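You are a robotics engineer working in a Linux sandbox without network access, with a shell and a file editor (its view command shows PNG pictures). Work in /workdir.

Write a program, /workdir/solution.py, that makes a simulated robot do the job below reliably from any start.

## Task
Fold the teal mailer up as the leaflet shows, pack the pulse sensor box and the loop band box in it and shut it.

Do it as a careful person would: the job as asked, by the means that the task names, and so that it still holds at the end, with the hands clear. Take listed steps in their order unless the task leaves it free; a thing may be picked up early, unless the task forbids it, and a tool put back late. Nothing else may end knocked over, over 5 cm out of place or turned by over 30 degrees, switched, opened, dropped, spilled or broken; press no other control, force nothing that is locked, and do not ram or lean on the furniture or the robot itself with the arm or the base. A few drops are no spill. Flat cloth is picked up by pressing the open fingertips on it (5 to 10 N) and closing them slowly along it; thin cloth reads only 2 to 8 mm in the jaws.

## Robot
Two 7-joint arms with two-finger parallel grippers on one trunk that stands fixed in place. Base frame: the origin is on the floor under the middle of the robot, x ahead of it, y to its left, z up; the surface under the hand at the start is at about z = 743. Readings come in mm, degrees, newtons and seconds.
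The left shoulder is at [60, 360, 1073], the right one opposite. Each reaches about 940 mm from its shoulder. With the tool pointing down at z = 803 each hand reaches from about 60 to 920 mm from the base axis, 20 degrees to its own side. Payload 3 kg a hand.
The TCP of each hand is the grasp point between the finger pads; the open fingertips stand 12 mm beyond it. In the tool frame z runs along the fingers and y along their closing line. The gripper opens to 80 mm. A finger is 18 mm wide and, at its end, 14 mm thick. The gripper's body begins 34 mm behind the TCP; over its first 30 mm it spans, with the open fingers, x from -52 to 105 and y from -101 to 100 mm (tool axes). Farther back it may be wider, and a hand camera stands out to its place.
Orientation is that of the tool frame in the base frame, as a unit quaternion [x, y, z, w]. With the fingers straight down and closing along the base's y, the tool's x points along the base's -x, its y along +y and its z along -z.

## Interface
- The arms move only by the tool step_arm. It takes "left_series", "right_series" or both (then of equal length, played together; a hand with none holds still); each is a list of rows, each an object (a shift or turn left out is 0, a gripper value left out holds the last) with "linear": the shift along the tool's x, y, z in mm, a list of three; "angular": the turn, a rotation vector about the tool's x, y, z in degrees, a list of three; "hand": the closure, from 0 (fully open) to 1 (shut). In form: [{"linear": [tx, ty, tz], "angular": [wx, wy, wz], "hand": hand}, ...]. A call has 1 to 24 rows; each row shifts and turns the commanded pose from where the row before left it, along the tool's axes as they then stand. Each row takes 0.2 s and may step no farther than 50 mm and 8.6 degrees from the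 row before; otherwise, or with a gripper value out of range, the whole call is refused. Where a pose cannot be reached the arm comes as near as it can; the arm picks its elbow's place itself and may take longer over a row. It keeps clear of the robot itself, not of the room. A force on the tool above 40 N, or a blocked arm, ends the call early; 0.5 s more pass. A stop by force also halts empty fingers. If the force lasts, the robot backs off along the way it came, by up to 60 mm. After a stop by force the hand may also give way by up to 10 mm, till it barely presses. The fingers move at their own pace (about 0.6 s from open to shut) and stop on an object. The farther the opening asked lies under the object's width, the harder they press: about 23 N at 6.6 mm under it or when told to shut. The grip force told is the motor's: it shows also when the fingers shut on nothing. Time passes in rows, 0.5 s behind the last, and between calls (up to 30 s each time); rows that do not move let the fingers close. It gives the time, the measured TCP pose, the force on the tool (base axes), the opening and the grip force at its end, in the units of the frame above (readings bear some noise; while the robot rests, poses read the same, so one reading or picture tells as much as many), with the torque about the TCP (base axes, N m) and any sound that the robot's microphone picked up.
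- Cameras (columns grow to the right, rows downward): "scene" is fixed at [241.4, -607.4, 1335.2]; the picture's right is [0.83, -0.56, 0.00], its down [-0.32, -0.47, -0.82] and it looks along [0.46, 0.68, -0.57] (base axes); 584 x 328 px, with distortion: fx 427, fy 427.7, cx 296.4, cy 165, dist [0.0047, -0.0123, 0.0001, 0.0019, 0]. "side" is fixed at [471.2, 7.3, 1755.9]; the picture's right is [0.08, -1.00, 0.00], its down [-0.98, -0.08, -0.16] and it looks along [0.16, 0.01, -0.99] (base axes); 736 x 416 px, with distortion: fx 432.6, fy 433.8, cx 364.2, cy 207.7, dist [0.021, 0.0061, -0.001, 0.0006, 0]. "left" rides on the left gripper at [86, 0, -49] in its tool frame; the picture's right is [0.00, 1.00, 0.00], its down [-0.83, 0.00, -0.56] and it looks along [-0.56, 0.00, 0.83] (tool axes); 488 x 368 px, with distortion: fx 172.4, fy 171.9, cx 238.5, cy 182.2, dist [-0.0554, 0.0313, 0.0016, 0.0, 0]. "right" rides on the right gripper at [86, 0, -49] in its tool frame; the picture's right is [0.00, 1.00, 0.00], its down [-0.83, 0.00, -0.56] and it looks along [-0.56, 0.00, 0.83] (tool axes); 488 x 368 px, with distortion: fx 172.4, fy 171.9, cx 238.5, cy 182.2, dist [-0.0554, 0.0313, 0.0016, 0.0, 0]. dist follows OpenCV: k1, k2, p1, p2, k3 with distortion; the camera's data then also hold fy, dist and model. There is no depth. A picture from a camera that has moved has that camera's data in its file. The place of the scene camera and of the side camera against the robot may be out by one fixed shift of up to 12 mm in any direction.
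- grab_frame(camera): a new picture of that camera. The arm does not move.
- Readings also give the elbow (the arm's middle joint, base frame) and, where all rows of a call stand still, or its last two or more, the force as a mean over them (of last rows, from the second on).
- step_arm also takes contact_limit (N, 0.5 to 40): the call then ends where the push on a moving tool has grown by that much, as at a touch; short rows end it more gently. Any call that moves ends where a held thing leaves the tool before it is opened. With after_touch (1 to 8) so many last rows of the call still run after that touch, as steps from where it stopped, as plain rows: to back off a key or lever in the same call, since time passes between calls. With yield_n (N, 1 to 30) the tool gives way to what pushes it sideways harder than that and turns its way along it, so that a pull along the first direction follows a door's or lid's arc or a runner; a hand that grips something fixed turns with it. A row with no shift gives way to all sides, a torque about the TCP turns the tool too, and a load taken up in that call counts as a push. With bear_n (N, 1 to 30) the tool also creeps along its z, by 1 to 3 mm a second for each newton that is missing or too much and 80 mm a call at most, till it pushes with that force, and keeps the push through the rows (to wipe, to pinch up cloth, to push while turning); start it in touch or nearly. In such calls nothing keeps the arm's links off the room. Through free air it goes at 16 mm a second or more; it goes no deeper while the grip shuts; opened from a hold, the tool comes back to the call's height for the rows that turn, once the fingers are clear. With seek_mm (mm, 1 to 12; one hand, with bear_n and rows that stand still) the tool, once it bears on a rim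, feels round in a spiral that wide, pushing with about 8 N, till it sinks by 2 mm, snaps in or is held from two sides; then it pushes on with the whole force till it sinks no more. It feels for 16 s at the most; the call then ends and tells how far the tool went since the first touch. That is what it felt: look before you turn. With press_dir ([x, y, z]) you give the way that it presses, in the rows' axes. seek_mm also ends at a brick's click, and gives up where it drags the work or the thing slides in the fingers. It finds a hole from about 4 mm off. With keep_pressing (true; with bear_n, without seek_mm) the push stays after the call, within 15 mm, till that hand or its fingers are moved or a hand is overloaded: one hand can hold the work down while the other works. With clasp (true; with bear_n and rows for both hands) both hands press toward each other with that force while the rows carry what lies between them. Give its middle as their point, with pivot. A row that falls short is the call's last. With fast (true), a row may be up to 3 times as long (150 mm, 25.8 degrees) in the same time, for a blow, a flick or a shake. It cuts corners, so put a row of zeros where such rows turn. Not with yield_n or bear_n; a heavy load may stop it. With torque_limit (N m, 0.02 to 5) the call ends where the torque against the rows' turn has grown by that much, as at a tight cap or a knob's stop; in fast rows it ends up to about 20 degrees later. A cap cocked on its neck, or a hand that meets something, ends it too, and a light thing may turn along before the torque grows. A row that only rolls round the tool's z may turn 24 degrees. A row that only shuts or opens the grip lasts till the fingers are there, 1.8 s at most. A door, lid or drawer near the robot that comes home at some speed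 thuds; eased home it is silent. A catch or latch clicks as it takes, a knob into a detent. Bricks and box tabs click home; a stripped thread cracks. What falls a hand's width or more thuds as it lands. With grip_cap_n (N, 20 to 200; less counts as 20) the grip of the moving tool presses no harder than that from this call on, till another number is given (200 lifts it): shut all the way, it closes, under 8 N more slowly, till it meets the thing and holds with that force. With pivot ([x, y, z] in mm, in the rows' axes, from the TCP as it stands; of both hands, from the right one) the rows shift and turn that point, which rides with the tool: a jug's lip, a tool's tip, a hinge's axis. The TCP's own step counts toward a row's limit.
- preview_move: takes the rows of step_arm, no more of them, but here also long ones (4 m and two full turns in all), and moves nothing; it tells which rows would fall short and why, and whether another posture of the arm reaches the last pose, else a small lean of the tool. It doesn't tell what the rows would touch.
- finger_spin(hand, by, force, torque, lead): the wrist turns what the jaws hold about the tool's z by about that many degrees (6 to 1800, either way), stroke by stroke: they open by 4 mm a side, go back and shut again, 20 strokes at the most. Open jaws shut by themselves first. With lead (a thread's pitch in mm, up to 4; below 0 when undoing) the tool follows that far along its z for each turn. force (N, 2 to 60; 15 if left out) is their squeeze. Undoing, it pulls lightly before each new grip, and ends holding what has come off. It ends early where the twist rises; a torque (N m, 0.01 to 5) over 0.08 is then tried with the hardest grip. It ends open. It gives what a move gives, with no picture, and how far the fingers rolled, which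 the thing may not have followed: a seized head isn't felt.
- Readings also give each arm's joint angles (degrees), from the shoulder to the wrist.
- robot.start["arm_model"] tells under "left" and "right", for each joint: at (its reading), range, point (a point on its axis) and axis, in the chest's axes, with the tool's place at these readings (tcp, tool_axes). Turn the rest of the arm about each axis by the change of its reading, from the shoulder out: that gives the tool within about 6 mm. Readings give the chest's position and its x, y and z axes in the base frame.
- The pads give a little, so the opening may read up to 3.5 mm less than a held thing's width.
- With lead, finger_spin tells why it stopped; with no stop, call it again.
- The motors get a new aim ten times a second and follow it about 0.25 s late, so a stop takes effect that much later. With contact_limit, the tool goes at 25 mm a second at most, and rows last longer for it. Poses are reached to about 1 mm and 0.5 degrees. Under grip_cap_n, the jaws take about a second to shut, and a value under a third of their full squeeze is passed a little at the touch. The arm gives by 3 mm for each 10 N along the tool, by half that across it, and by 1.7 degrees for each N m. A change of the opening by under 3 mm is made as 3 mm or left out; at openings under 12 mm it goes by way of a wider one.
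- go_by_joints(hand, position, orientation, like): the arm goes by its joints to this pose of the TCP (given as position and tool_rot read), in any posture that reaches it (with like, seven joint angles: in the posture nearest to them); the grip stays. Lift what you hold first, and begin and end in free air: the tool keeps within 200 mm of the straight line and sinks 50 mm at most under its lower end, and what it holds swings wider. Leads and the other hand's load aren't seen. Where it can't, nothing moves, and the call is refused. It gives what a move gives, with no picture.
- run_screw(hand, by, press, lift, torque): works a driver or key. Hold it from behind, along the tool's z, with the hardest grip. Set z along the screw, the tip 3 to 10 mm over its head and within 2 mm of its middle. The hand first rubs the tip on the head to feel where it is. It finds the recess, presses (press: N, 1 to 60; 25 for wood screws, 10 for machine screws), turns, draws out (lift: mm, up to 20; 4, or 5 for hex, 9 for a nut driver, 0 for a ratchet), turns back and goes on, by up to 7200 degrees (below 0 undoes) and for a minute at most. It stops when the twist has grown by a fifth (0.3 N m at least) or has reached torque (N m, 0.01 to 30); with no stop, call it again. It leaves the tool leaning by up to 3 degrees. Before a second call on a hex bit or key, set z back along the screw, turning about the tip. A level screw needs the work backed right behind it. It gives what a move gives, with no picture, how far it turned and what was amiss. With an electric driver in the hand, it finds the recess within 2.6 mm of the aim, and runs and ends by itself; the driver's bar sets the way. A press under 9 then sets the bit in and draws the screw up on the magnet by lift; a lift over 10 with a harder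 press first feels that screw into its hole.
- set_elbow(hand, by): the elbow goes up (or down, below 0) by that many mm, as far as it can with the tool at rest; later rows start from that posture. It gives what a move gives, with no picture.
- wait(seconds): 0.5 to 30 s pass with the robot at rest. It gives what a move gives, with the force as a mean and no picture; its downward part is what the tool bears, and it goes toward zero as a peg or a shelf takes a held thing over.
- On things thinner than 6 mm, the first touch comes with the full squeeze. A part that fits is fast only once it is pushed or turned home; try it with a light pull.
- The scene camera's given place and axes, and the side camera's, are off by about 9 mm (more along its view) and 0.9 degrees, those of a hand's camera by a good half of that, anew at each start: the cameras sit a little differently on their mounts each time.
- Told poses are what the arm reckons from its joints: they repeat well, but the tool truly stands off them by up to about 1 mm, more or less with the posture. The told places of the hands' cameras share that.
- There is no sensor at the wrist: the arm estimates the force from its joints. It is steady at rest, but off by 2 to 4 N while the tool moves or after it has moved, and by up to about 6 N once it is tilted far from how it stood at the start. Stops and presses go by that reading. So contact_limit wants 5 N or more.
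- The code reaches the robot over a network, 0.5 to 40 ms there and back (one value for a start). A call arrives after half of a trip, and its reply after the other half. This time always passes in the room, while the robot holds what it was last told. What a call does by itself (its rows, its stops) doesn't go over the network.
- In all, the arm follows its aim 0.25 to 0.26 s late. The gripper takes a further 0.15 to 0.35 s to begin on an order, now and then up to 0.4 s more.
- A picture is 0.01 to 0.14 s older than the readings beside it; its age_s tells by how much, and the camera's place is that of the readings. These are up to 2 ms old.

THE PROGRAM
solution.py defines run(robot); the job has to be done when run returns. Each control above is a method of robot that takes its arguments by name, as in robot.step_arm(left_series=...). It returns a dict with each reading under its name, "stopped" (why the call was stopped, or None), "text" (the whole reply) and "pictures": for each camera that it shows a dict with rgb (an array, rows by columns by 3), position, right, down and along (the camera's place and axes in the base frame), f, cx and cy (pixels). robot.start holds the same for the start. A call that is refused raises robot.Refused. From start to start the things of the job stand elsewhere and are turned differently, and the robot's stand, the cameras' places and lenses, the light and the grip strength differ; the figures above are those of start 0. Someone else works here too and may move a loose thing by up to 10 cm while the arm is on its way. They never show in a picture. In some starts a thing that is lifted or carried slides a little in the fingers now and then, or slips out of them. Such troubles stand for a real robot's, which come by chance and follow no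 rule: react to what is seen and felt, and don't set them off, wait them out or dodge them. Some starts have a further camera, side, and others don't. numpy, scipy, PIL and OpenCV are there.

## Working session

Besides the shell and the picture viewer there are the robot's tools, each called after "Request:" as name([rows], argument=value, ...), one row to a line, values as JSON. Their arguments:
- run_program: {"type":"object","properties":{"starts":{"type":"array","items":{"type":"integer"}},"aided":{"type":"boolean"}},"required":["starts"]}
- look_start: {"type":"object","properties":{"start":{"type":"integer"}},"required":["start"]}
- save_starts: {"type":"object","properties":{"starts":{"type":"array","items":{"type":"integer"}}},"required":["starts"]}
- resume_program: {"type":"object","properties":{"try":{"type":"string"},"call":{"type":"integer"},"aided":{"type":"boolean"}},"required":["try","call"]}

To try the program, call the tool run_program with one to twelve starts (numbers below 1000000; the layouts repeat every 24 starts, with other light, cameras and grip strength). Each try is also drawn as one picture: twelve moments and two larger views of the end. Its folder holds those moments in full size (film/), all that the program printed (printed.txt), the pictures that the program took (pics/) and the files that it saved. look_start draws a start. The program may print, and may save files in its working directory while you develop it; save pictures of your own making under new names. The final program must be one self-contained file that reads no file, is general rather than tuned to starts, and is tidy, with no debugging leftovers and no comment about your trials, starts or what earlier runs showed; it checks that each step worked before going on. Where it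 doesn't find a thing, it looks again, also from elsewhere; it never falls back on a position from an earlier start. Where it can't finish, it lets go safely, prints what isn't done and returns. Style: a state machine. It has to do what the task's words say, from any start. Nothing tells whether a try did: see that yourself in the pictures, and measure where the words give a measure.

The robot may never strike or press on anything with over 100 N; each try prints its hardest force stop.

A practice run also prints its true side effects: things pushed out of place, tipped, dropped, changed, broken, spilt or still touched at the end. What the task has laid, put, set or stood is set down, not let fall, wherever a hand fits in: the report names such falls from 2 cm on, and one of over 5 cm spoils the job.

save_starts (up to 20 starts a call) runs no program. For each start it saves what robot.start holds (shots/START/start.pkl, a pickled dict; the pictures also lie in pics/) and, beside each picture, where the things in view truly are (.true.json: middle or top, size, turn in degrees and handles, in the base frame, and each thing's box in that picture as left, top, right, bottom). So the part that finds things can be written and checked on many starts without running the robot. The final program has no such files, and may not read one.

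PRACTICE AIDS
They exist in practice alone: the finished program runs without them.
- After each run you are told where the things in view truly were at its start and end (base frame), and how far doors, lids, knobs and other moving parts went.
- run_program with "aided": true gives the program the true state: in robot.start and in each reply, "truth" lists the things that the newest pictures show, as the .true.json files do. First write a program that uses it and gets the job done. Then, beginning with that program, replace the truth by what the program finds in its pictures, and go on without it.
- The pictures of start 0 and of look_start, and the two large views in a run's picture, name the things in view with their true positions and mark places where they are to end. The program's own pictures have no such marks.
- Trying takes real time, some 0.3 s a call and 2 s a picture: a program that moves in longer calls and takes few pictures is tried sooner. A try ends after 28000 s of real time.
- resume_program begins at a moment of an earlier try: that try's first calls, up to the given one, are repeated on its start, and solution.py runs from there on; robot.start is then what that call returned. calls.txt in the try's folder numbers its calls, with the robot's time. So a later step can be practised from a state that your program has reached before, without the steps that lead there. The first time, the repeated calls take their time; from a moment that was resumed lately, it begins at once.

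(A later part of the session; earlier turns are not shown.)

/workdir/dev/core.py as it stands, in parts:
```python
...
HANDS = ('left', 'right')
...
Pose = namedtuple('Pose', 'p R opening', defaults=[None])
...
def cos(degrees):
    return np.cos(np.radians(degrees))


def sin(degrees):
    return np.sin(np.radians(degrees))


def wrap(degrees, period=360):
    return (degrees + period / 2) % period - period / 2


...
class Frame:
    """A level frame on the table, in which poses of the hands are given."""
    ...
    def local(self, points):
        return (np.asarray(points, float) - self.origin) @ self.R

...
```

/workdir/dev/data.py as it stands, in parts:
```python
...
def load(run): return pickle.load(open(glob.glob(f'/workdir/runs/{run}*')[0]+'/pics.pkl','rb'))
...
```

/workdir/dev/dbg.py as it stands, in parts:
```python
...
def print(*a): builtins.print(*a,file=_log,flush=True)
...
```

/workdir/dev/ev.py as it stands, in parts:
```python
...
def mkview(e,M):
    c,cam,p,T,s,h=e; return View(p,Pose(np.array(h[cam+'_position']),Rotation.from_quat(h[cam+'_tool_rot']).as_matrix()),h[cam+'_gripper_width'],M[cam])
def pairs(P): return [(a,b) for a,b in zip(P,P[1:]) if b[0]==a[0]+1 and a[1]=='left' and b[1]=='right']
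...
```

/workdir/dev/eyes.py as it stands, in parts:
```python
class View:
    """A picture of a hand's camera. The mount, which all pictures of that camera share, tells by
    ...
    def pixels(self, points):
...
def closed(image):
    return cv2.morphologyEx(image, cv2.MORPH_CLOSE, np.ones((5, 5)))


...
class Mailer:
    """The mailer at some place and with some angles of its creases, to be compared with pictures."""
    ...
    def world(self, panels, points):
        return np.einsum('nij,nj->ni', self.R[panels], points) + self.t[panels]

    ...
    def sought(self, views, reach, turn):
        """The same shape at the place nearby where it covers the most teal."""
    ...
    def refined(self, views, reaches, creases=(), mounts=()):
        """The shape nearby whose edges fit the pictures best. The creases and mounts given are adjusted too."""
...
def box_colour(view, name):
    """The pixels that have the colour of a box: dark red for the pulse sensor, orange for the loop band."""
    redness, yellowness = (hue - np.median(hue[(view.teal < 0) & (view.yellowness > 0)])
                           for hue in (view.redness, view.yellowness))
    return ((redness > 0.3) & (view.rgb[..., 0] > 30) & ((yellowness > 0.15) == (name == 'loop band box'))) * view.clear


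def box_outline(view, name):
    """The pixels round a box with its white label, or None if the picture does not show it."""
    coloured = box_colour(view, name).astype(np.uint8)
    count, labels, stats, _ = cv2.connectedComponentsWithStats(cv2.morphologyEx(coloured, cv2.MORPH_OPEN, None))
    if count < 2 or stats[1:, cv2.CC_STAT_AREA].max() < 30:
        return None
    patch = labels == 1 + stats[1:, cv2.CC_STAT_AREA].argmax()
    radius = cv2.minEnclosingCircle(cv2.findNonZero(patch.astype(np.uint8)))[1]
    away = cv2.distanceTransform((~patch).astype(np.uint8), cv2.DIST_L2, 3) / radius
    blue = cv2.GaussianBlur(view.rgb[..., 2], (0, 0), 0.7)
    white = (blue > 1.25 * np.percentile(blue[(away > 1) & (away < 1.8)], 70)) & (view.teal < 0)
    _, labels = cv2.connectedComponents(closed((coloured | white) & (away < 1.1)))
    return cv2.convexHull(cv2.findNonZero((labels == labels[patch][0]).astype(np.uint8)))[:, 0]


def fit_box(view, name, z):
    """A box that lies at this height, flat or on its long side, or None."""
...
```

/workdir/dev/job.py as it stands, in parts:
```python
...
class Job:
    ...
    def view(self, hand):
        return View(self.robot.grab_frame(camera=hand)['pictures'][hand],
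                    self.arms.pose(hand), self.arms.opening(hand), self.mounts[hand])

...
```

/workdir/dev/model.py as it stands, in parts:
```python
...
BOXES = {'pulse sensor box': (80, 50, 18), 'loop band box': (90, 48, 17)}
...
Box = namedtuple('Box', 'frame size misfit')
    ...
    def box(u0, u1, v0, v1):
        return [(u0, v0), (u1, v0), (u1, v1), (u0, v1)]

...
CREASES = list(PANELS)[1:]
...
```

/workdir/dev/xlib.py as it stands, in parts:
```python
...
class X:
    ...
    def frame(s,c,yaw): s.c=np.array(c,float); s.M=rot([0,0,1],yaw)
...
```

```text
truly, parts that move: teal mailer left inner wall turns from 90 (shut) to 0 (open) degrees: 0 at the start, 0 to 110.4 on the way, 90.8 at the end; teal mailer left wall top turns from 90 (shut) to 0 (open) degrees: 0 at the start, -0.2 to 96.8 on the way, 88.5 at the end; teal mailer left outer wall turns from 90 (shut) to 0 (open) degrees: -0 at the start, -2.1 to 90.4 on the way, 89.5 at the end; teal mailer left front ear turns from 90 (shut) to 0 (open) degrees: -0 at the start, -47.9 to 145.3 on the way, 89.5 at the end; teal mailer left back ear turns from 90 (shut) to 0 (open) degrees: 0 at the start, -43.5 to 140.9 on the way, 89.5 at the end; teal mailer right inner wall turns from 90 (shut) to 0 (open) degrees: 0 at the start, 0 to 107.3 on the way, 88.5 at the end; teal mailer right wall top turns from 90 (shut) to 0 (open) degrees: 0 at the start, -0.2 to 92.1 on the way, 90.8 at the end; teal mailer right outer wall turns from 90 (shut) to 0 (open) degrees: -0 at the start, -2.1 to 90.4 on the way, 89.5 at the end
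The mailer is folded, packed and shut.

start 244: the program ran to its end; ended at 912 s after 412 calls; force stops 1, the hardest at 40 N; side effects: none; picture: runs/094_start244/film.png
truly, at the start (base frame, mm): teal mailer middle [632.0, 12.0, 746.0], turned -169.0 degrees; pulse sensor box middle [602.0, 291.0, 754.0], turned 21.0 degrees; teal mailer inside top [633.0, 8.0, 748.0], turned -169.0 degrees; loop band box middle [477.0, -304.0, 753.0], turned 57.0 degrees; teal mailer right lid wing middle [559.0, -179.0, 746.0], turned to 0.0 degrees (shut 90.0, open 0.0); teal mailer front wall middle [615.0, 97.0, 746.0], turned to 0.0 degrees (shut 90.0, open 0.0); teal mailer right front ear middle [498.0, 73.0, 746.0], turned to -0.0 degrees (shut 90.0, open 0.0); teal mailer tuck flap middle [682.0, -238.0, 746.0], turned to -0.0 degrees (shut 90.0, open 0.0); teal mailer lid middle [666.0, -157.0, 746.0], turned to -0.0 degrees (shut 90.0, open 0.0); teal mailer right back ear middle [531.0, -95.0, 746.0], turned to 0.0 degrees (shut 90.0, open 0.0); teal mailer left front ear middle [733.0, 119.0, 746.0], turned to -0.0 degrees (shut 90.0, open 0.0); teal mailer back wall middle [649.0, -74.0, 746.0], turned to -0.0 degrees (shut 90.0, open 0.0); teal mailer right outer wall middle [506.0, -13.0, 746.0], turned to -0.0 degrees (shut 90.0, open 0.0); teal mailer right wall top middle [473.0, -20.0, 746.0], turned to -0.0 degrees (shut 90.0, open 0.0); teal mailer right inner wall middle [440.0, -26.0, 746.0], turned to -0.0 degrees (shut 90.0, open 0.0); teal mailer left lid wing middle [773.0, -137.0, 746.0], turned to 0.0 degrees (shut 90.0, open 0.0)
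truly, at the end (base frame, mm): teal mailer right wall top middle [511.0, -168.0, 807.0], turned to 88.5 degrees (shut 90.0, open 0.0); teal mailer left wall top middle [533.0, 21.0, 807.0], turned to 88.0 degrees (shut 90.0, open 0.0); teal mailer right outer wall middle [510.0, -171.0, 777.0], turned to 89.5 degrees (shut 90.0, open 0.0); teal mailer right inner wall middle [511.0, -164.0, 777.0], turned to 90.9 degrees (shut 90.0, open 0.0); teal mailer right lid wing middle [513.0, -156.0, 783.0], turned to 100.4 degrees (shut 90.0, open 0.0); teal mailer left outer wall middle [533.0, 25.0, 777.0], turned to 89.5 degrees (shut 90.0, open 0.0); teal mailer left inner wall middle [532.0, 18.0, 777.0], turned to 91.4 degrees (shut 90.0, open 0.0); teal mailer left lid wing middle [532.0, 9.0, 783.0], turned to 101.1 degrees (shut 90.0, open 0.0); teal mailer front wall middle [465.0, -67.0, 776.0], turned to 89.3 degrees (shut 90.0, open 0.0); teal mailer tuck flap middle [468.0, -67.0, 775.0], turned to 88.1 degrees (shut 90.0, open 0.0); teal mailer lid middle [522.0, -73.0, 805.0], turned to 91.5 degrees (shut 90.0, open 0.0); teal mailer back wall middle [577.0, -80.0, 777.0], turned to 90.9 degrees (shut 90.0, open 0.0)
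truly, parts that move: teal mailer right lid wing turns from 90 (shut) to 0 (open) degrees: 0 at the start, 0 to 168.1 on the way, 100.4 at the end; teal mailer front wall turns from 90 (shut) to 0 (open) degrees: 0 at the start, -5.1 to 152.1 on the way, 89.3 at the end; teal mailer right front ear turns from 90 (shut) to 0 (open) degrees: -0 at the start, -43.9 to 140.3 on the way, 89.5 at the end; teal mailer tuck flap turns from 90 (shut) to 0 (open) degrees: -0 at the start, -0 to 107.9 on the way, 88.1 at the end; teal mailer lid turns from 90 (shut) to 0 (open) degrees: -0 at the start, -4.4 to 91.5 on the way, 91.5 at the end; teal mailer right back ear turns from 90 (shut) to 0 (open) degrees: 0 at the start, -52.7 to 141.9 on the way, 89.5 at the end; teal mailer left front ear turns from 90 (shut) to 0 (open) degrees: -0 at the start, -43.9 to 141.6 on the way, 89.5 at the end; teal mailer back wall turns from 90 (shut) to 0 (open) degrees: -0 at the start, -1.7 to 154.3 on the way, 90.9 at the end
Trouble with packing the boxes: the loop band box is not in the hand
The mailer is folded, packed and shut.

start 245: the program ran to its end; ended at 875 s after 372 calls; force stops 0; side effects: none; picture: runs/094_start245/film.png
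truly, at the start (base frame, mm): teal mailer middle [583.0, 68.0, 748.0], turned -68.0 degrees; pulse sensor box middle [666.0, 312.0, 755.0], turned -150.0 degrees; teal mailer inside top [586.0, 70.0, 749.0], turned -68.0 degrees; loop band box middle [699.0, -267.0, 755.0], turned 103.0 degrees; teal mailer left inner wall middle [508.0, 249.0, 748.0], turned to 0.0 degrees (shut 90.0, open 0.0); teal mailer left wall top middle [520.0, 219.0, 748.0], turned to 0.0 degrees (shut 90.0, open 0.0); teal mailer left outer wall middle [533.0, 187.0, 748.0], turned to -0.0 degrees (shut 90.0, open 0.0); teal mailer left back ear middle [616.0, 212.0, 748.0], turned to 0.0 degrees (shut 90.0, open 0.0); teal mailer left front ear middle [458.0, 146.0, 748.0], turned to -0.0 degrees (shut 90.0, open 0.0); teal mailer left lid wing middle [701.0, 235.0, 748.0], turned to 0.0 degrees (shut 90.0, open 0.0); teal mailer right front ear middle [549.0, -75.0, 748.0], turned to -0.0 degrees (shut 90.0, open 0.0); teal mailer right inner wall middle [658.0, -113.0, 748.0], turned to 0.0 degrees (shut 90.0, open 0.0); teal mailer right wall top middle [645.0, -82.0, 748.0], turned to 0.0 degrees (shut 90.0, open 0.0); teal mailer right outer wall middle [632.0, -51.0, 748.0], turned to -0.0 degrees (shut 90.0, open 0.0); teal mailer back wall middle [663.0, 101.0, 748.0], turned to -0.0 degrees (shut 90.0, open 0.0); teal mailer front wall middle [503.0, 35.0, 748.0], turned to 0.0 degrees (shut 90.0, open 0.0)
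truly, at the end (base frame, mm): teal mailer middle [547.0, -69.0, 748.0], turned -90.0 degrees; pulse sensor box middle [553.0, -35.0, 758.0], turned 179.0 degrees; teal mailer inside top [551.0, -69.0, 749.0], turned -90.0 degrees; loop band box middle [552.0, -105.0, 758.0], turned -180.0 degrees; teal mailer right wall top middle [547.0, -165.0, 809.0], turned to 89.0 degrees (shut 90.0, open 0.0); teal mailer left wall top middle [548.0, 26.0, 809.0], turned to 87.6 degrees (shut 90.0, open 0.0); teal mailer right front ear middle [515.0, -164.0, 777.0], turned to 89.5 degrees (shut 90.0, open 0.0); teal mailer left front ear middle [516.0, 26.0, 777.0], turned to 89.5 degrees (shut 90.0, open 0.0); teal mailer right outer wall middle [547.0, -168.0, 779.0], turned to 89.5 degrees (shut 90.0, open 0.0); teal mailer left outer wall middle [548.0, 29.0, 779.0], turned to 89.6 degrees (shut 90.0, open 0.0); teal mailer right inner wall middle [547.0, -161.0, 779.0], turned to 90.3 degrees (shut 90.0, open 0.0); teal mailer left inner wall middle [547.0, 22.0, 779.0], turned to 91.7 degrees (shut 90.0, open 0.0); teal mailer right lid wing middle [548.0, -152.0, 785.0], turned to 101.3 degrees (shut 90.0, open 0.0); teal mailer left lid wing middle [548.0, 13.0, 785.0], turned to 102.2 degrees (shut 90.0, open 0.0); teal mailer right back ear middle [578.0, -164.0, 777.0], turned to 89.5 degrees (shut 90.0, open 0.0); teal mailer left back ear middle [579.0, 26.0, 777.0], turned to 89.5 degrees (shut 90.0, open 0.0)
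truly, parts that move: teal mailer left inner wall turns from 90 (shut) to 0 (open) degrees: 0 at the start, 0 to 109.9 on the way, 91.7 at the end; teal mailer left wall top turns from 90 (shut) to 0 (open) degrees: 0 at the start, -0.2 to 95.1 on the way, 87.6 at the end; teal mailer left outer wall turns from 90 (shut) to 0 (open) degrees: -0 at the start, -2.1 to 90.4 on the way, 89.6 at the end; teal mailer left back ear turns from 90 (shut) to 0 (open) degrees: 0 at the start, -43.6 to 142.4 on the way, 89.5 at the end; teal mailer left front ear turns from 90 (shut) to 0 (open) degrees: -0 at the start, -49.3 to 148 on the way, 89.5 at the end; teal mailer left lid wing turns from 90 (shut) to 0 (open) degrees: 0 at the start, 0 to 170.9 on the way, 102.2 at the end; teal mailer right front ear turns from 90 (shut) to 0 (open) degrees: -0 at the start, -49.3 to 145.7 on the way, 89.5 at the end; teal mailer right inner wall turns from 90 (shut) to 0 (open) degrees: 0 at the start, 0 to 105.4 on the way, 90.3 at the end
The mailer is folded, packed and shut.

start 246: the program ran to its end; ended at 845 s after 360 calls; force stops 0; side effects: none; picture: runs/094_start246/film.png
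truly, at the start (base frame, mm): teal mailer middle [609.0, -23.0, 749.0], turned -121.0 degrees; pulse sensor box middle [713.0, 236.0, 756.0], turned -155.0 degrees; teal mailer inside top [612.0, -25.0, 750.0], turned -121.0 degrees; loop band box middle [668.0, -309.0, 756.0], turned 39.0 degrees; teal mailer right lid wing middle [700.0, -206.0, 749.0], turned to 0.0 degrees (shut 90.0, open 0.0); teal mailer right back ear middle [619.0, -170.0, 749.0], turned to 0.0 degrees (shut 90.0, open 0.0); teal mailer right inner wall middle [507.0, -191.0, 749.0], turned to 0.0 degrees (shut 90.0, open 0.0); teal mailer right wall top middle [524.0, -162.0, 749.0], turned to 0.0 degrees (shut 90.0, open 0.0); teal mailer right outer wall middle [542.0, -133.0, 749.0], turned to -0.0 degrees (shut 90.0, open 0.0); teal mailer lid middle [756.0, -113.0, 749.0], turned to -0.0 degrees (shut 90.0, open 0.0); teal mailer back wall middle [683.0, -68.0, 749.0], turned to -0.0 degrees (shut 90.0, open 0.0); teal mailer right front ear middle [473.0, -81.0, 749.0], turned to -0.0 degrees (shut 90.0, open 0.0); teal mailer tuck flap middle [826.0, -155.0, 749.0], turned to -0.0 degrees (shut 90.0, open 0.0); teal mailer front wall middle [534.0, 22.0, 749.0], turned to 0.0 degrees (shut 90.0, open 0.0); teal mailer left lid wing middle [813.0, -19.0, 749.0], turned to 0.0 degrees (shut 90.0, open 0.0)
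truly, at the end (base frame, mm): teal mailer middle [545.0, -70.0, 749.0], turned -91.0 degrees; pulse sensor box middle [550.0, -35.0, 759.0], turned 179.0 degrees; teal mailer inside top [549.0, -70.0, 750.0], turned -91.0 degrees; loop band box middle [549.0, -105.0, 759.0], turned -1.0 degrees; teal mailer right wall top middle [543.0, -165.0, 810.0], turned to 89.6 degrees (shut 90.0, open 0.0); teal mailer right front ear middle [511.0, -164.0, 778.0], turned to 89.5 degrees (shut 90.0, open 0.0); teal mailer left wall top middle [546.0, 26.0, 810.0], turned to 89.4 degrees (shut 90.0, open 0.0); teal mailer left front ear middle [514.0, 26.0, 778.0], turned to 89.5 degrees (shut 90.0, open 0.0); teal mailer right outer wall middle [543.0, -168.0, 780.0], turned to 89.5 degrees (shut 90.0, open 0.0); teal mailer left outer wall middle [546.0, 29.0, 780.0], turned to 89.5 degrees (shut 90.0, open 0.0); teal mailer right inner wall middle [543.0, -161.0, 780.0], turned to 89.7 degrees (shut 90.0, open 0.0); teal mailer right lid wing middle [544.0, -152.0, 785.0], turned to 102.0 degrees (shut 90.0, open 0.0); teal mailer left inner wall middle [546.0, 22.0, 780.0], turned to 90.0 degrees (shut 90.0, open 0.0); teal mailer left lid wing middle [547.0, 13.0, 786.0], turned to 102.3 degrees (shut 90.0, open 0.0); teal mailer right back ear middle [574.0, -165.0, 778.0], turned to 89.5 degrees (shut 90.0, open 0.0); teal mailer left back ear middle [577.0, 25.0, 778.0], turned to 89.5 degrees (shut 90.0, open 0.0)
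truly, parts that move: teal mailer right lid wing turns from 90 (shut) to 0 (open) degrees: 0 at the start, 0 to 170.7 on the way, 102 at the end; teal mailer right back ear turns from 90 (shut) to 0 (open) degrees: 0 at the start, -48.1 to 143.6 on the way, 89.5 at the end; teal mailer right inner wall turns from 90 (shut) to 0 (open) degrees: 0 at the start, 0 to 104.2 on the way, 89.7 at the end; teal mailer right wall top turns from 90 (shut) to 0 (open) degrees: 0 at the start, -0.2 to 90.7 on the way, 89.6 at the end; teal mailer right outer wall turns from 90 (shut) to 0 (open) degrees: -0 at the start, -2.3 to 90.4 on the way, 89.5 at the end; teal mailer lid turns from 90 (shut) to 0 (open) degrees: -0 at the start, -4.1 to 91.5 on the way, 91.5 at the end; teal mailer back wall turns from 90 (shut) to 0 (open) degrees: -0 at the start, -3.2 to 153 on the way, 90.9 at the end; teal mailer right front ear turns from 90 (shut) to 0 (open) degrees: -0 at the start, -53.8 to 144.1 on the way, 89.5 at the end
The mailer is folded, packed and shut.

start 247: the program ran to its end; ended at 873 s after 370 calls; force stops 0; side effects: none; picture: runs/094_start247/film.png
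truly, at the start (base frame, mm): teal mailer middle [657.0, 140.0, 741.0], turned -40.0 degrees; pulse sensor box middle [625.0, 448.0, 748.0], turned 25.0 degrees; teal mailer inside top [659.0, 144.0, 742.0], turned -40.0 degrees; loop band box middle [651.0, -141.0, 748.0], turned 116.0 degrees; teal mailer left inner wall middle [506.0, 266.0, 741.0], turned to 0.0 degrees (shut 90.0, open 0.0); teal mailer left wall top middle [531.0, 244.0, 741.0], turned to 0.0 degrees (shut 90.0, open 0.0); teal mailer left back ear middle [619.0, 283.0, 741.0], turned to 0.0 degrees (shut 90.0, open 0.0); teal mailer left outer wall middle [557.0, 223.0, 741.0], turned to -0.0 degrees (shut 90.0, open 0.0); teal mailer left lid wing middle [683.0, 344.0, 741.0], turned to 0.0 degrees (shut 90.0, open 0.0); teal mailer front wall middle [601.0, 74.0, 741.0], turned to 0.0 degrees (shut 90.0, open 0.0); teal mailer right front ear middle [694.0, -2.0, 741.0], turned to -0.0 degrees (shut 90.0, open 0.0); teal mailer left front ear middle [510.0, 151.0, 741.0], turned to -0.0 degrees (shut 90.0, open 0.0); teal mailer back wall middle [712.0, 208.0, 741.0], turned to -0.0 degrees (shut 90.0, open 0.0); teal mailer lid middle [767.0, 273.0, 741.0], turned to -0.0 degrees (shut 90.0, open 0.0); teal mailer right outer wall middle [756.0, 58.0, 741.0], turned to -0.0 degrees (shut 90.0, open 0.0); teal mailer right wall top middle [782.0, 37.0, 741.0], turned to 0.0 degrees (shut 90.0, open 0.0)
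truly, at the end (base frame, mm): teal mailer middle [549.0, -36.0, 741.0], turned -87.0 degrees; pulse sensor box middle [549.0, -2.0, 751.0], turned 3.0 degrees; teal mailer inside top [553.0, -35.0, 742.0], turned -87.0 degrees; loop band box middle [556.0, -71.0, 751.0], turned -176.0 degrees; teal mailer left wall top middle [544.0, 59.0, 802.0], turned to 87.9 degrees (shut 90.0, open 0.0); teal mailer right wall top middle [554.0, -131.0, 802.0], turned to 89.3 degrees (shut 90.0, open 0.0); teal mailer left front ear middle [512.0, 58.0, 770.0], turned to 89.5 degrees (shut 90.0, open 0.0); teal mailer right front ear middle [522.0, -132.0, 770.0], turned to 89.5 degrees (shut 90.0, open 0.0); teal mailer left outer wall middle [544.0, 63.0, 771.0], turned to 89.5 degrees (shut 90.0, open 0.0); teal mailer left inner wall middle [544.0, 56.0, 772.0], turned to 91.5 degrees (shut 90.0, open 0.0); teal mailer right outer wall middle [554.0, -134.0, 771.0], turned to 89.5 degrees (shut 90.0, open 0.0); teal mailer left lid wing middle [546.0, 46.0, 777.0], turned to 102.6 degrees (shut 90.0, open 0.0); teal mailer right inner wall middle [554.0, -127.0, 772.0], turned to 90.0 degrees (shut 90.0, open 0.0); teal mailer right lid wing middle [554.0, -118.0, 777.0], turned to 101.9 degrees (shut 90.0, open 0.0); teal mailer left back ear middle [575.0, 61.0, 769.0], turned to 89.5 degrees (shut 90.0, open 0.0); teal mailer right back ear middle [585.0, -129.0, 769.0], turned to 89.5 degrees (shut 90.0, open 0.0)
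truly, parts that move: teal mailer left inner wall turns from 90 (shut) to 0 (open) degrees: 0 at the start, -0.1 to 106.6 on the way, 91.5 at the end; teal mailer left wall top turns from 90 (shut) to 0 (open) degrees: 0 at the start, -0.3 to 89.3 on the way, 87.9 at the end; teal mailer left back ear turns from 90 (shut) to 0 (open) degrees: 0 at the start, -50.2 to 143.6 on the way, 89.5 at the end; teal mailer left outer wall turns from 90 (shut) to 0 (open) degrees: -0 at the start, -2.1 to 90.4 on the way, 89.5 at the end; teal mailer left lid wing turns from 90 (shut) to 0 (open) degrees: 0 at the start, 0 to 171.3 on the way, 102.6 at the end; teal mailer front wall turns from 90 (shut) to 0 (open) degrees: 0 at the start, -3.7 to 152.7 on the way, 89.3 at the end; teal mailer right front ear turns from 90 (shut) to 0 (open) degrees: -0 at the start, -45.9 to 141.8 on the way, 89.5 at the end; teal mailer left front ear turns from 90 (shut) to 0 (open) degrees: -0 at the start, -45.9 to 146.1 on the way, 89.5 at the end
The mailer is folded, packed and shut.
```

```bash
cd /workdir
cat dev/m.py; for s in 237 240 244; do ls runs/094_start$s/pics/*.png | sed 's/.*\///; s/.png//; s/_left/l/; s/_right/r/' | tail -48 | tr '\n' ' '; echo; done
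```

```text
"""montage: m.py out cols scale files..."""
import cv2,sys,numpy as np,os
out,cols,sc=sys.argv[1],int(sys.argv[2]),float(sys.argv[3])
ims=[]
for f in sys.argv[4:]:
    im=cv2.imread(f)
    if 'left' in f or 'right' in f: im=im[::-1,::-1]
    im=cv2.resize(im,None,fx=sc,fy=sc,interpolation=cv2.INTER_CUBIC if sc>1 else cv2.INTER_AREA)
    cv2.putText(im,os.path.basename(f)[:-4],(4,16),0,0.55,(0,0,255),2)
    ims.append(im)
h=max(i.shape[0] for i in ims);w=max(i.shape[1] for i in ims)
rows=-(-len(ims)//cols)
M=np.zeros((rows*h,cols*w,3),np.uint8)
for k,i in enumerate(ims): M[k//cols*h:k//cols*h+i.shape[0],k%cols*w:k%cols*w+i.shape[1]]=i
cv2.imwrite(out,M)
351r 353r 355r 357r 359r 361r 363r 370l 371r 375r 377r 379r 381r 383r 385r 387r 394l 395r 398r 400r 402r 404r 406r 408r 410r 418l 419r 422r 424r 426r 428r 430r 432r 434r 441l 442r 445r 447r 449r 451r 467l 468r 484l 485r 501l 502r 520l 521r 
016l 017r 021r 035r 041l 042r 055l 056r 068l 069r 090l 091r 110l 111r 130l 131r 153l 154r 172l 173r 190l 191r 211l 212r 230l 231r 243l 244r 257l 258r 293l 294r 297l 299l 301l 303l 319l 320r 323r 325r 341l 342r 359l 360r 376l 377r 395l 396r 
064l 065r 078l 079r 091l 092r 103l 104r 126l 127r 146l 147r 168l 169r 193l 194r 214l 215r 233l 234r 254l 255r 273l 274r 286l 287r 301l 302r 336l 337r 340l 342l 358l 359r 362r 364r 381l 382r 386r 388r 404l 405r 424l 425r 442l 443r 462l 463r 
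```

```bash
cd /workdir && P=runs/094_start237/pics; python3 dev/m.py view/c10a.png 4 0.8 $P/{351,353,355,357,359,361,445,447,449,451}_right.png runs/094_start237/pics/502_right.png runs/094_start240/pics/377_right.png runs/094_start244/pics/443_right.png
```

```text
(no output)
```

View /workdir/view/c10a.png

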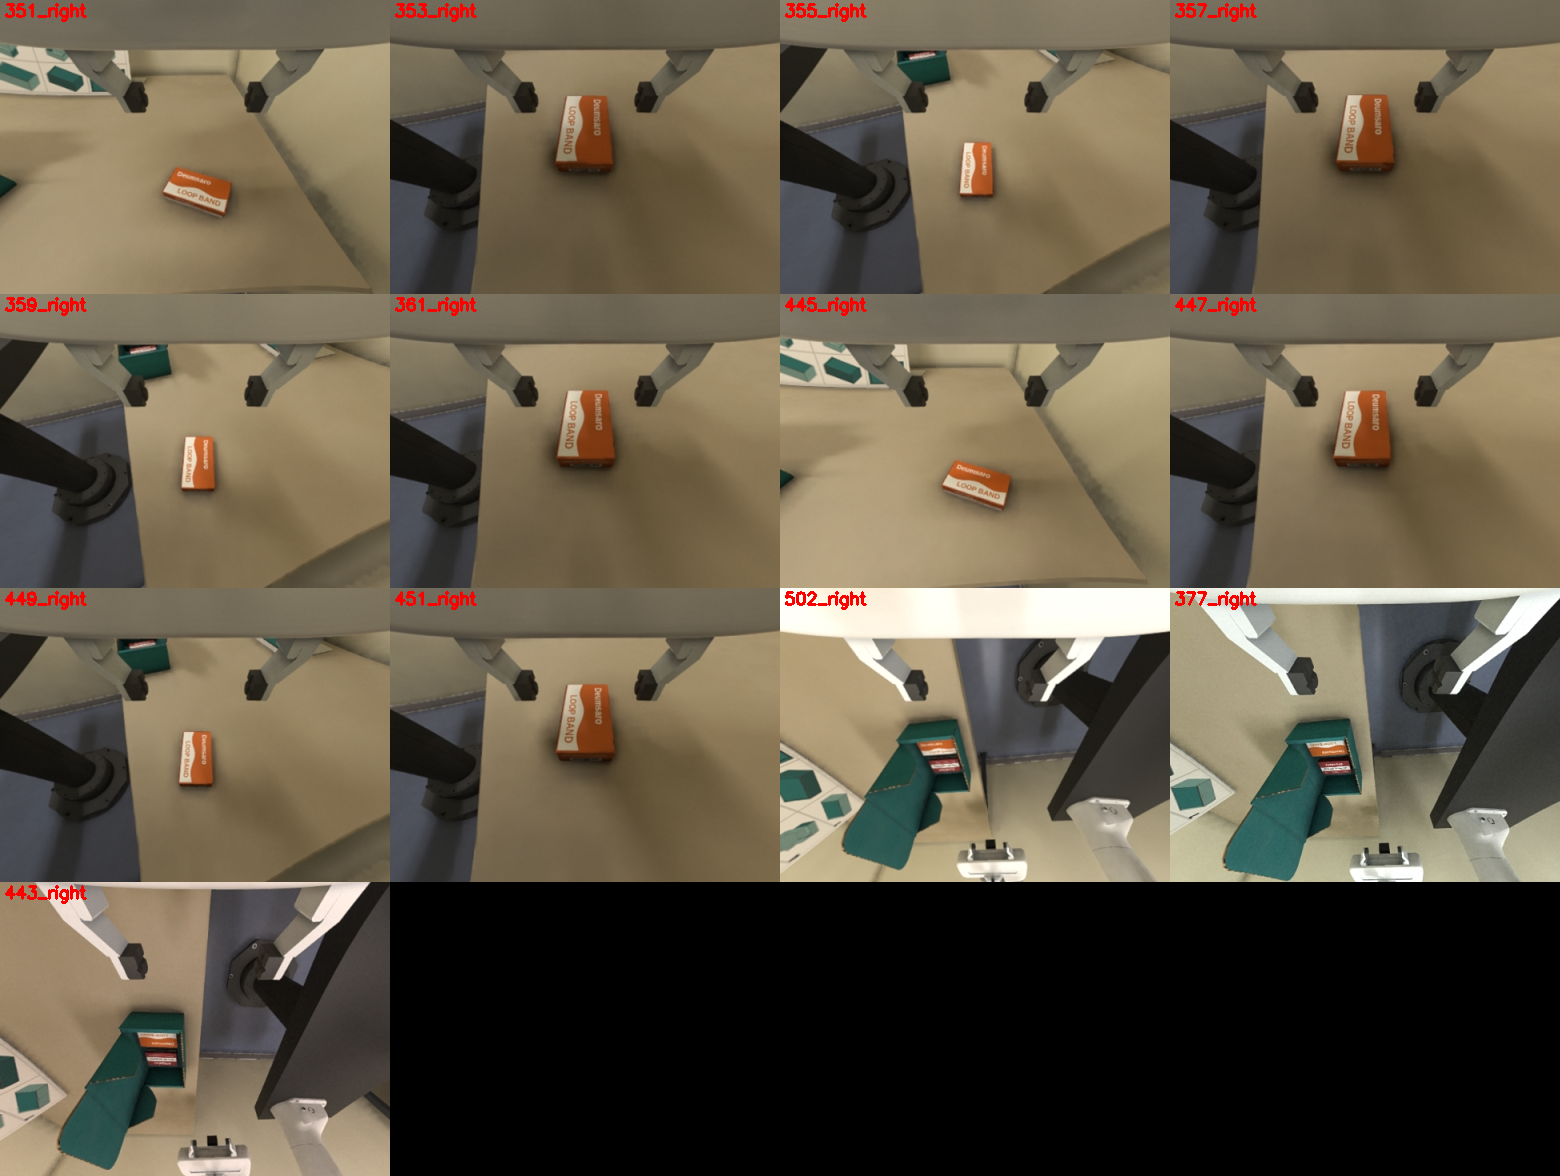

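```bash
cd /workdir && cat dev/evb.py; cat runs/094_start237/pics/353_right.json | tr -d ' \n' | cut -c1-500; echo; cat > dev/evc.py <<'E'
"""views from the pics folder of a final-build run"""
exec(open('/workdir/dev/ev.py').read())
import json
def fview(f):
    j=json.load(open(f[:-4]+'.json')); j['rgb']=cv2.imread(f)[...,::-1]
    A=np.array([j[k] for k in('right','down','along')]); B=np.array([[0,1,0],[-.829,0,-.559],[-.559,0,.829]])
    R=A.T@B; return View(j,Pose(np.array(j['position'])-R@[86,0,-49],R),80,np.zeros(6))
E
cat > /tmp/t.py <<'E'
exec(open('/workdir/dev/evc.py').read())
ims=[]
for n in (353,357,451):
    v=fview(f'runs/094_start237/pics/{n}_right.png'); b=fit_box(v,'loop band box',738.5); print(n,b.frame.origin,round(b.frame.yaw),b.size,round(b.misfit,3))
    im=v.rgb.astype('u1').copy(); c=box_colour(v,'loop band box')>0; im[c]=(0,255,0); cv2.polylines(im,[box_outline(v,'loop band box')],True,(255,0,255)); ims.append(im[::-1,::-1,::-1])
cv2.imwrite('view/c10b.png',np.hstack(ims))
E
python3 /tmp/t.py
```

```text
exec(open('/workdir/dev/ev.py').read())
for run in sys.argv[1:]:
    P=load(run); M,R=pickle.load(open(f'/tmp/fit_{run}.pkl','rb')); z=R[0][1][2]; paired={e[0] for q in pairs(P) for e in q}
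    for n in BOXES:
        S=[]
        for e in P:
            if n not in e[3]: continue
            t=e[3][n]; d=np.linalg.norm(np.array(t['centre'])-e[2]['position'])
            if not(e[4]=='survey' or e[0] not in paired and d<220 and t['centre'][2]<z+11): continue
            b=fit_box(mkview(e,M),n,z)
            S.append(e[4][0]+(':-' if b is None else f':{np.linalg.norm(b.frame.local(t["centre"])[:2]):.0f},{wrap(b.frame.yaw-t["yaw"],180):.0f}°,{b.misfit*1000:.0f}'+'S'*(b.size[2]>30)))
        print(run,n[:4],*S)
{"position":[604.4,-479.4,841.7],"right":[-0.9506,0.3103,0.0022],"down":[0.2584,0.7879,0.5589],"along":[0.1717,0.5318,-0.8293],"f":172.4,"cx":238.5,"cy":182.2,"fy":171.9,"dist":[-0.0554,0.0313,0.0016,0.0,0],"model":"radial","age_s":0.016}

353 [ 633.6 -391.8  738.5] 19 (90, 48, 17) 0.142
357 [ 633.6 -392.3  738.5] 19 (90, 48, 17) 0.142
451 [ 630.2 -389.3  738.5] 73 (90, 48, 17) 0.059
```

View /workdir/view/c10b.png

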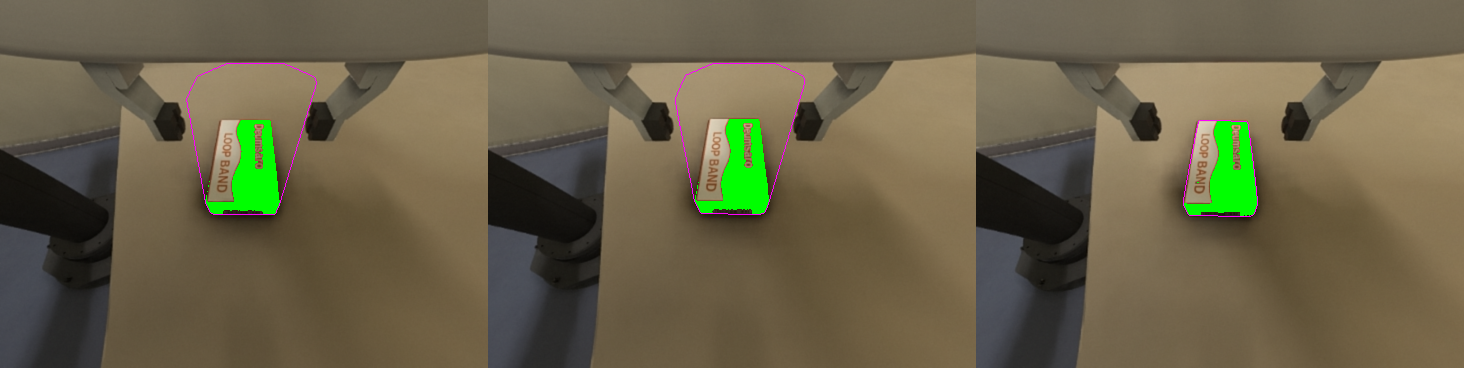

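```bash
cd /workdir && python3 - <<'E'
s=open('dev/eyes.py').read()
a=s.index("def box_outline(view, name):")
s=s[:a]+'''def box_outlines(view, name):
    """The pixels round a box with its white label, for several guesses at how much brighter than the table that is."""
    coloured = box_colour(view, name).astype(np.uint8)
    count, labels, stats, _ = cv2.connectedComponentsWithStats(cv2.morphologyEx(coloured, cv2.MORPH_OPEN, None))
    if count < 2 or stats[1:, cv2.CC_STAT_AREA].max() < 30:
        return
    patch = labels == 1 + stats[1:, cv2.CC_STAT_AREA].argmax()
    radius = cv2.minEnclosingCircle(cv2.findNonZero(patch.astype(np.uint8)))[1]
    away = cv2.distanceTransform((~patch).astype(np.uint8), cv2.DIST_L2, 3) / radius
    blue = cv2.GaussianBlur(view.rgb[..., 2], (0, 0), 0.7)
    for contrast in (1.25, 1.5, 1.8):
        white = (blue > contrast * np.percentile(blue[(away > 1) & (away < 1.8)], 70)) & (view.teal < 0)
        _, labels = cv2.connectedComponents(closed((coloured | white) & (away < 1.1)))
        yield cv2.convexHull(cv2.findNonZero((labels == labels[patch][0]).astype(np.uint8)))[:, 0]


def fit_box(view, name, z):
    """A box that lies at this height, flat or on its long side, or None."""
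    def misfit(place, corners, extents):
        return (view.pixels(Frame(*place[:2], z, place[2]).world(corners)) @ directions).max(0) - extents

    directions = np.array([(cos(a), sin(a)) for a in range(0, 360, 10)]).T
    length, width, height = BOXES[name]
    boxes = []
    for outline in box_outlines(view, name):
        ray = (outline.mean(0) - view.centre) / view.focus @ view.axes[:2] + view.axes[2]
        if ray[2] > -0.2 or any(box.misfit < 0.02 for box in boxes):
            break
        x, y, _ = view.position + ray * (z + 10 - view.position[2]) / ray[2]
        extents = (outline @ directions).max(0) + 0.5
        for size, doubt in (((length, width, height), 1), ((length, height, width), 2)):
            corners = (np.indices((2, 2, 2)).reshape(3, -1).T - (0.5, 0.5, 0)) * size
            for yaw in (0, 60, 120):
                fit = least_squares(misfit, (x, y, yaw), args=(corners, extents), loss='soft_l1', max_nfev=25)
                boxes.append(Box(Frame(*fit.x[:2], z, wrap(fit.x[2], 180)), size,
                                 doubt * abs(fit.fun).mean() / np.ptp(outline, axis=0).max()))
    return min(boxes, key=lambda box: box.misfit, default=None)


'''
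open('dev/eyes.py','w').write(s)
E
cat > dev/evd.py <<'E'
"""box fits on all dev-run pictures, old build against new"""
exec(open('/workdir/dev/ev.py').read())
import glob,os
from multiprocessing import Pool
OLD={}; exec(''.join(open(f'/workdir/bak/dev_094/{f}.py').read() for f in ('core','model','eyes')),OLD)
def one(run):
    cv2.setNumThreads(1); P=load(run); J=pickle.load(open(f'/workdir/runs/{run}/mem_pack.pkl','rb'))['job']; z=J['room'][2]; paired={e[0] for q in pairs(P) for e in q}; out=[]
    for e in P:
        for n in BOXES:
            if n not in e[3] or e[3][n]['age']>2: continue
            t=e[3][n]; d=np.linalg.norm(np.array(t['centre'])-e[2]['position'])
            if not(e[4]=='survey' and e[0]<11 and d<420 or e[0] not in paired and d<260 and t['centre'][2]<z+11): continue
            v=mkview(e,J['mounts']); r=[]
            for f in (OLD['fit_box'],fit_box):
                b=f(v,n,z); r+=[999,99,1,0] if b is None else [np.linalg.norm(b.frame.local(t["centre"])[:2]),abs(wrap(b.frame.yaw-t["yaw"],180)),b.misfit,b.size[2]>30]
            out.append((run,e[0],n,d,*r))
    return out
if __name__=='__main__':
    runs=[f.split('/')[-2] for f in glob.glob('/workdir/runs/0[6-9]*/mem_pack.pkl') if f.split('/')[-2][:3] in('069','076','077','080')]
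    O=sum(Pool(4).map(one,runs),[]); A=np.array([o[3:] for o in O],float); pickle.dump(O,open('/tmp/evd.pkl','wb'))
    for lo,hi in ((0,150),(150,260),(260,500)):
        for tag,k in (('old',1),('new',5)):
            S=A[(A[:,0]>lo)&(A[:,0]<=hi)][:,k:k+4]; G=S[S[:,2]<.06]
            print(lo,tag,len(S),'rejected',len(S)-len(G),'side',G[:,3].sum(),'pos',np.percentile(G[:,0],(50,95,100)),'yaw',np.percentile(G[:,1],(50,95,100)),'misfit',np.percentile(G[:,2]*1000,(50,95,100)))
E
nproc; time python3 dev/evd.py; sed -i 's/cv2.polylines(im,\[box_outline(v,.loop band box.)\],True,(255,0,255)); //' /tmp/t.py; python3 /tmp/t.py
```

```text
2
0 old 161 rejected 1 side 0.0 pos [1.6 3.5 5.4] yaw [0.4 1.3 2.3] misfit [ 8.1 25.  55.5]
0 new 161 rejected 0 side 0.0 pos [1.6 3.5 5.4] yaw [0.4 1.3 2.3] misfit [ 8.1 25.  55.5]
150 old 170 rejected 1 side 0.0 pos [ 1.7  3.8 25.4] yaw [ 0.3  1.2 43. ] misfit [10.8 16.1 42.1]
150 new 170 rejected 1 side 0.0 pos [ 1.7  3.8 25.4] yaw [ 0.3  1.2 43. ] misfit [10.8 16.1 42.1]
260 old 129 rejected 0 side 0.0 pos [1.5 3.1 5. ] yaw [0.5 1.4 2.5] misfit [18.  35.4 40.2]
260 new 129 rejected 0 side 0.0 pos [1.5 3.1 5. ] yaw [0.5 1.4 2.5] misfit [18.  35.4 40.2]
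353 [ 629.9 -389.9  738.5] 72 (90, 48, 17) 0.058
357 [ 629.4 -389.9  738.5] 73 (90, 48, 17) 0.059
451 [ 630.2 -389.3  738.5] 73 (90, 48, 17) 0.059
real	0m26.168s
user	0m46.597s
sys	0m2.420s
```

```bash
cd /workdir && cat > /tmp/t2.py <<'E'
exec(open('/workdir/dev/evc.py').read())
O=pickle.load(open('/tmp/evd.pkl','rb')); ims=[]
for o in O:
    if o[3]<260 and (o[10]>.032 or o[8]>6):
        print(o[:3],np.round(o[3:],3)[[0,5,6]],round(o[10],3))
        e=[e for e in load(o[0]) if e[0]==o[1]][0]; J=pickle.load(open(f'/workdir/runs/{o[0]}/mem_pack.pkl','rb'))['job']; v=mkview(e,J['mounts']); im=v.rgb.astype('u1').copy()
        for h,c in zip(box_outlines(v,o[2]),((255,0,255),(0,255,255),(0,0,255))): cv2.polylines(im,[h],True,c)
        b=fit_box(v,o[2],J['room'][2])
        if b: cv2.polylines(im,[cv2.convexHull(v.pixels(b.frame.world((np.indices((2,2,2)).reshape(3,-1).T-(.5,.5,0))*b.size)).round().astype('i4'))],True,(0,255,0))
        ims.append(im[::-1,::-1,::-1][:,100:400])
import glob
F=sorted(glob.glob('runs/094_start237/pics/0[01]*_[lr]*.png')); F=[f for f in F if '000' not in f][:6]; print([f[-13:] for f in F])
M={h:np.zeros(6) for h in HANDS}; V=[fview(f) for f in F]
for v,f in zip(V,F): v.mount=M['left' if 'left' in f else 'right']
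m=Mailer(Frame(630,-60,740),dict.fromkeys(CREASES,0.)).sought(V[:4],304,176).refined(V[:4],(8,6,4,4,3,2,1.5),mounts=list(M.values())).refined(V,(4,3,2,1.5,1,1),mounts=list(M.values())); print(M,m.frame.origin)
v=fview('runs/094_start237/pics/353_right.png'); v.mount=M['right']; b=fit_box(v,'loop band box',m.frame.origin[2]); print(b.frame.origin,b.misfit)
cv2.imwrite('view/c10c.png',np.hstack(ims[:6]))
E
python3 /tmp/t2.py
```

```text
('080_start205', 298, 'pulse sensor box') [251.6  14.2  43. ] 0.042
('080_start211', 18, 'pulse sensor box') [123.    0.9   0.8] 0.039
('076_start139', 22, 'pulse sensor box') [121.8   1.9   0.2] 0.037
('069_start80', 18, 'pulse sensor box') [122.    4.2   2.3] 0.055
('069_start78', 20, 'pulse sensor box') [170.    5.1  55.3] 0.067
('080_start200', 18, 'pulse sensor box') [123.2   5.4   1.5] 0.054
('076_start130', 18, 'pulse sensor box') [121.9   2.3   0.8] 0.046
('076_start132', 18, 'pulse sensor box') [159.   25.4   0.6] 0.003
('069_start77', 18, 'pulse sensor box') [158.3   3.5   3.8] 0.034
('080_start201', 18, 'pulse sensor box') [122.4   0.6   1. ] 0.038
['/004_left.png', '005_right.png', '/010_left.png', '011_right.png', '/016_left.png', '017_right.png']
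{'left': array([  1.4,   3. , -11.6,  -0.2,   0.3,  -0.4]), 'right': array([ -2.9,   5. , -11.9,   0.3,   0.5,  -0. ])} [648.8  61.3 738.3]
[ 631.4 -389.2  738.3] 0.010326741349696161
```

View /workdir/view/c10c.png

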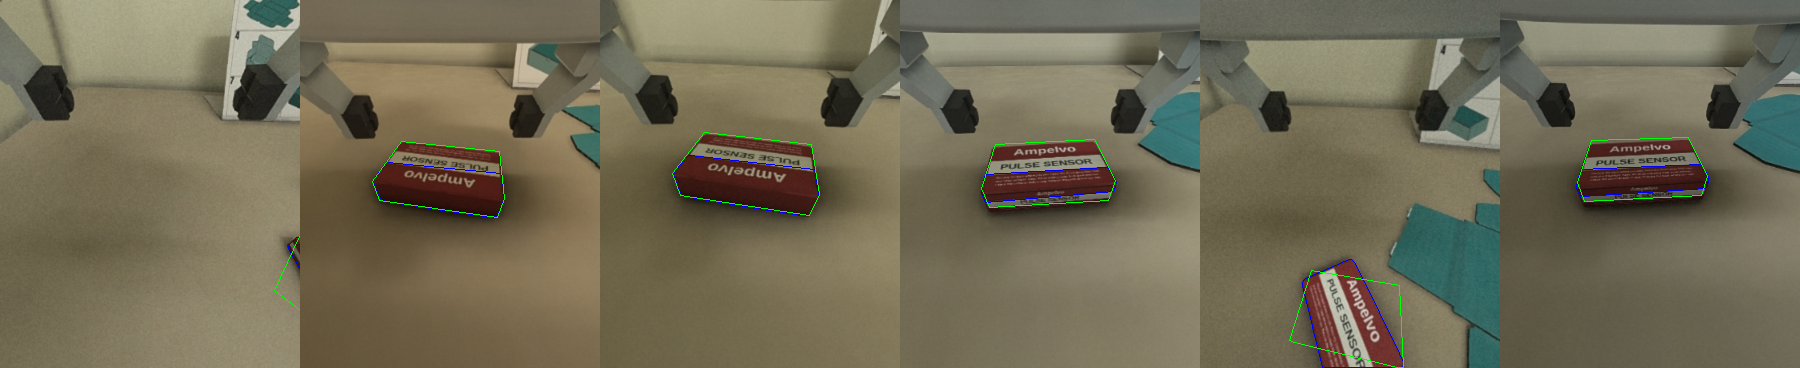

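```bash
cd /workdir && python3 - <<'E'
s=open('dev/eyes.py').read()
a=s.index("def box_outlines(view, name):"); b=s.index("def fit_box")
s=s[:a]+'''def box_outlines(view, name):
    """Guesses at the pixels round a box: its white label may part the colour, and shadows make the table uneven."""
    coloured = box_colour(view, name).astype(np.uint8)
    count, patches, stats, _ = cv2.connectedComponentsWithStats(cv2.morphologyEx(coloured, cv2.MORPH_OPEN, None))
    if count < 2 or stats[1:, cv2.CC_STAT_AREA].max() < 30:
        return
    largest = patches == 1 + stats[1:, cv2.CC_STAT_AREA].argmax()
    radius = cv2.minEnclosingCircle(cv2.findNonZero(largest.astype(np.uint8)))[1]
    away = cv2.distanceTransform((~largest).astype(np.uint8), cv2.DIST_L2, 3) / radius
    nearby = (patches > 0) & (away < 0.7)
    blue = cv2.GaussianBlur(view.rgb[..., 2], (0, 0), 0.7)
    for contrast, seeds in ((1.25, largest), (1.25, nearby), (1.5, nearby), (1.8, nearby)):
        white = (blue > contrast * np.percentile(blue[(away > 1) & (away < 1.8)], 70)) & (view.teal < 0)
        _, labels = cv2.connectedComponents(closed((coloured | white) & (away < 1.1)))
        yield cv2.convexHull(cv2.findNonZero(np.isin(labels, labels[seeds]).astype(np.uint8)))[:, 0]


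'''+s[b:]
open('dev/eyes.py','w').write(s)
E
python3 dev/evd.py; python3 /tmp/t2.py | grep -v "^\['"
```

```text
0 old 161 rejected 1 side 0.0 pos [1.6 3.5 5.4] yaw [0.4 1.3 2.3] misfit [ 8.1 25.  55.5]
0 new 161 rejected 0 side 0.0 pos [1.6 3.3 4.2] yaw [0.4 1.2 1.9] misfit [ 7.8 19.5 32. ]
150 old 170 rejected 1 side 0.0 pos [ 1.7  3.8 25.4] yaw [ 0.3  1.2 43. ] misfit [10.8 16.1 42.1]
150 new 170 rejected 1 side 0.0 pos [ 1.7  3.8 25.4] yaw [ 0.3  1.2 43. ] misfit [10.8 16.1 42.1]
260 old 129 rejected 0 side 0.0 pos [1.5 3.1 5. ] yaw [0.5 1.4 2.5] misfit [18.  35.4 40.2]
260 new 129 rejected 0 side 0.0 pos [1.5 3.1 5. ] yaw [0.5 1.4 2.5] misfit [18.  35.4 40.2]
('080_start205', 298, 'pulse sensor box') [251.6  14.2  43. ] 0.042
('069_start78', 20, 'pulse sensor box') [170.    5.1  55.3] 0.067
('076_start132', 18, 'pulse sensor box') [159.   25.4   0.6] 0.003
('069_start77', 18, 'pulse sensor box') [158.3   3.5   3.8] 0.034
{'left': array([  1.4,   3. , -11.6,  -0.2,   0.3,  -0.4]), 'right': array([ -2.9,   5. , -11.9,   0.3,   0.5,  -0. ])} [648.8  61.3 738.3]
[ 631.4 -389.2  738.3] 0.010326741349696161
```

```bash
cd /workdir
dev/mk final && mkdir -p bak/dev_095 && cp dev/*.py solution.py bak/dev_095/ && md5sum solution.py && grep -n "say\|robot\.T\|truth\|open(" solution.py; awk 'length>125{print FILENAME":"NR": "length}' solution.py; diff bak/dev_094/solution.py solution.py | tail -8; grep -n -B4 "^MIDDLE" solution.py
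```

```text
718ab1df72464822808cf314b9dc3140  solution.py
>         extents = (outline @ directions).max(0) + 0.5
>         for size, doubt in (((length, width, height), 1), ((length, height, width), 2)):
>             corners = (np.indices((2, 2, 2)).reshape(3, -1).T - (0.5, 0.5, 0)) * size
>             for yaw in (0, 60, 120):
>                 fit = least_squares(misfit, (x, y, yaw), args=(corners, extents), loss='soft_l1', max_nfev=25)
>                 boxes.append(Box(Frame(*fit.x[:2], z, wrap(fit.x[2], 180)), size,
>                                  doubt * abs(fit.fun).mean() / np.ptp(outline, axis=0).max()))
>     return min(boxes, key=lambda box: box.misfit, default=None)
584-                                 doubt * abs(fit.fun).mean() / np.ptp(outline, axis=0).max()))
585-    return min(boxes, key=lambda box: box.misfit, default=None)
586-
587-
588:MIDDLE = np.array([0, 45, 0.])  # the flat blank lies within BLANK_RADIUS of this point
```

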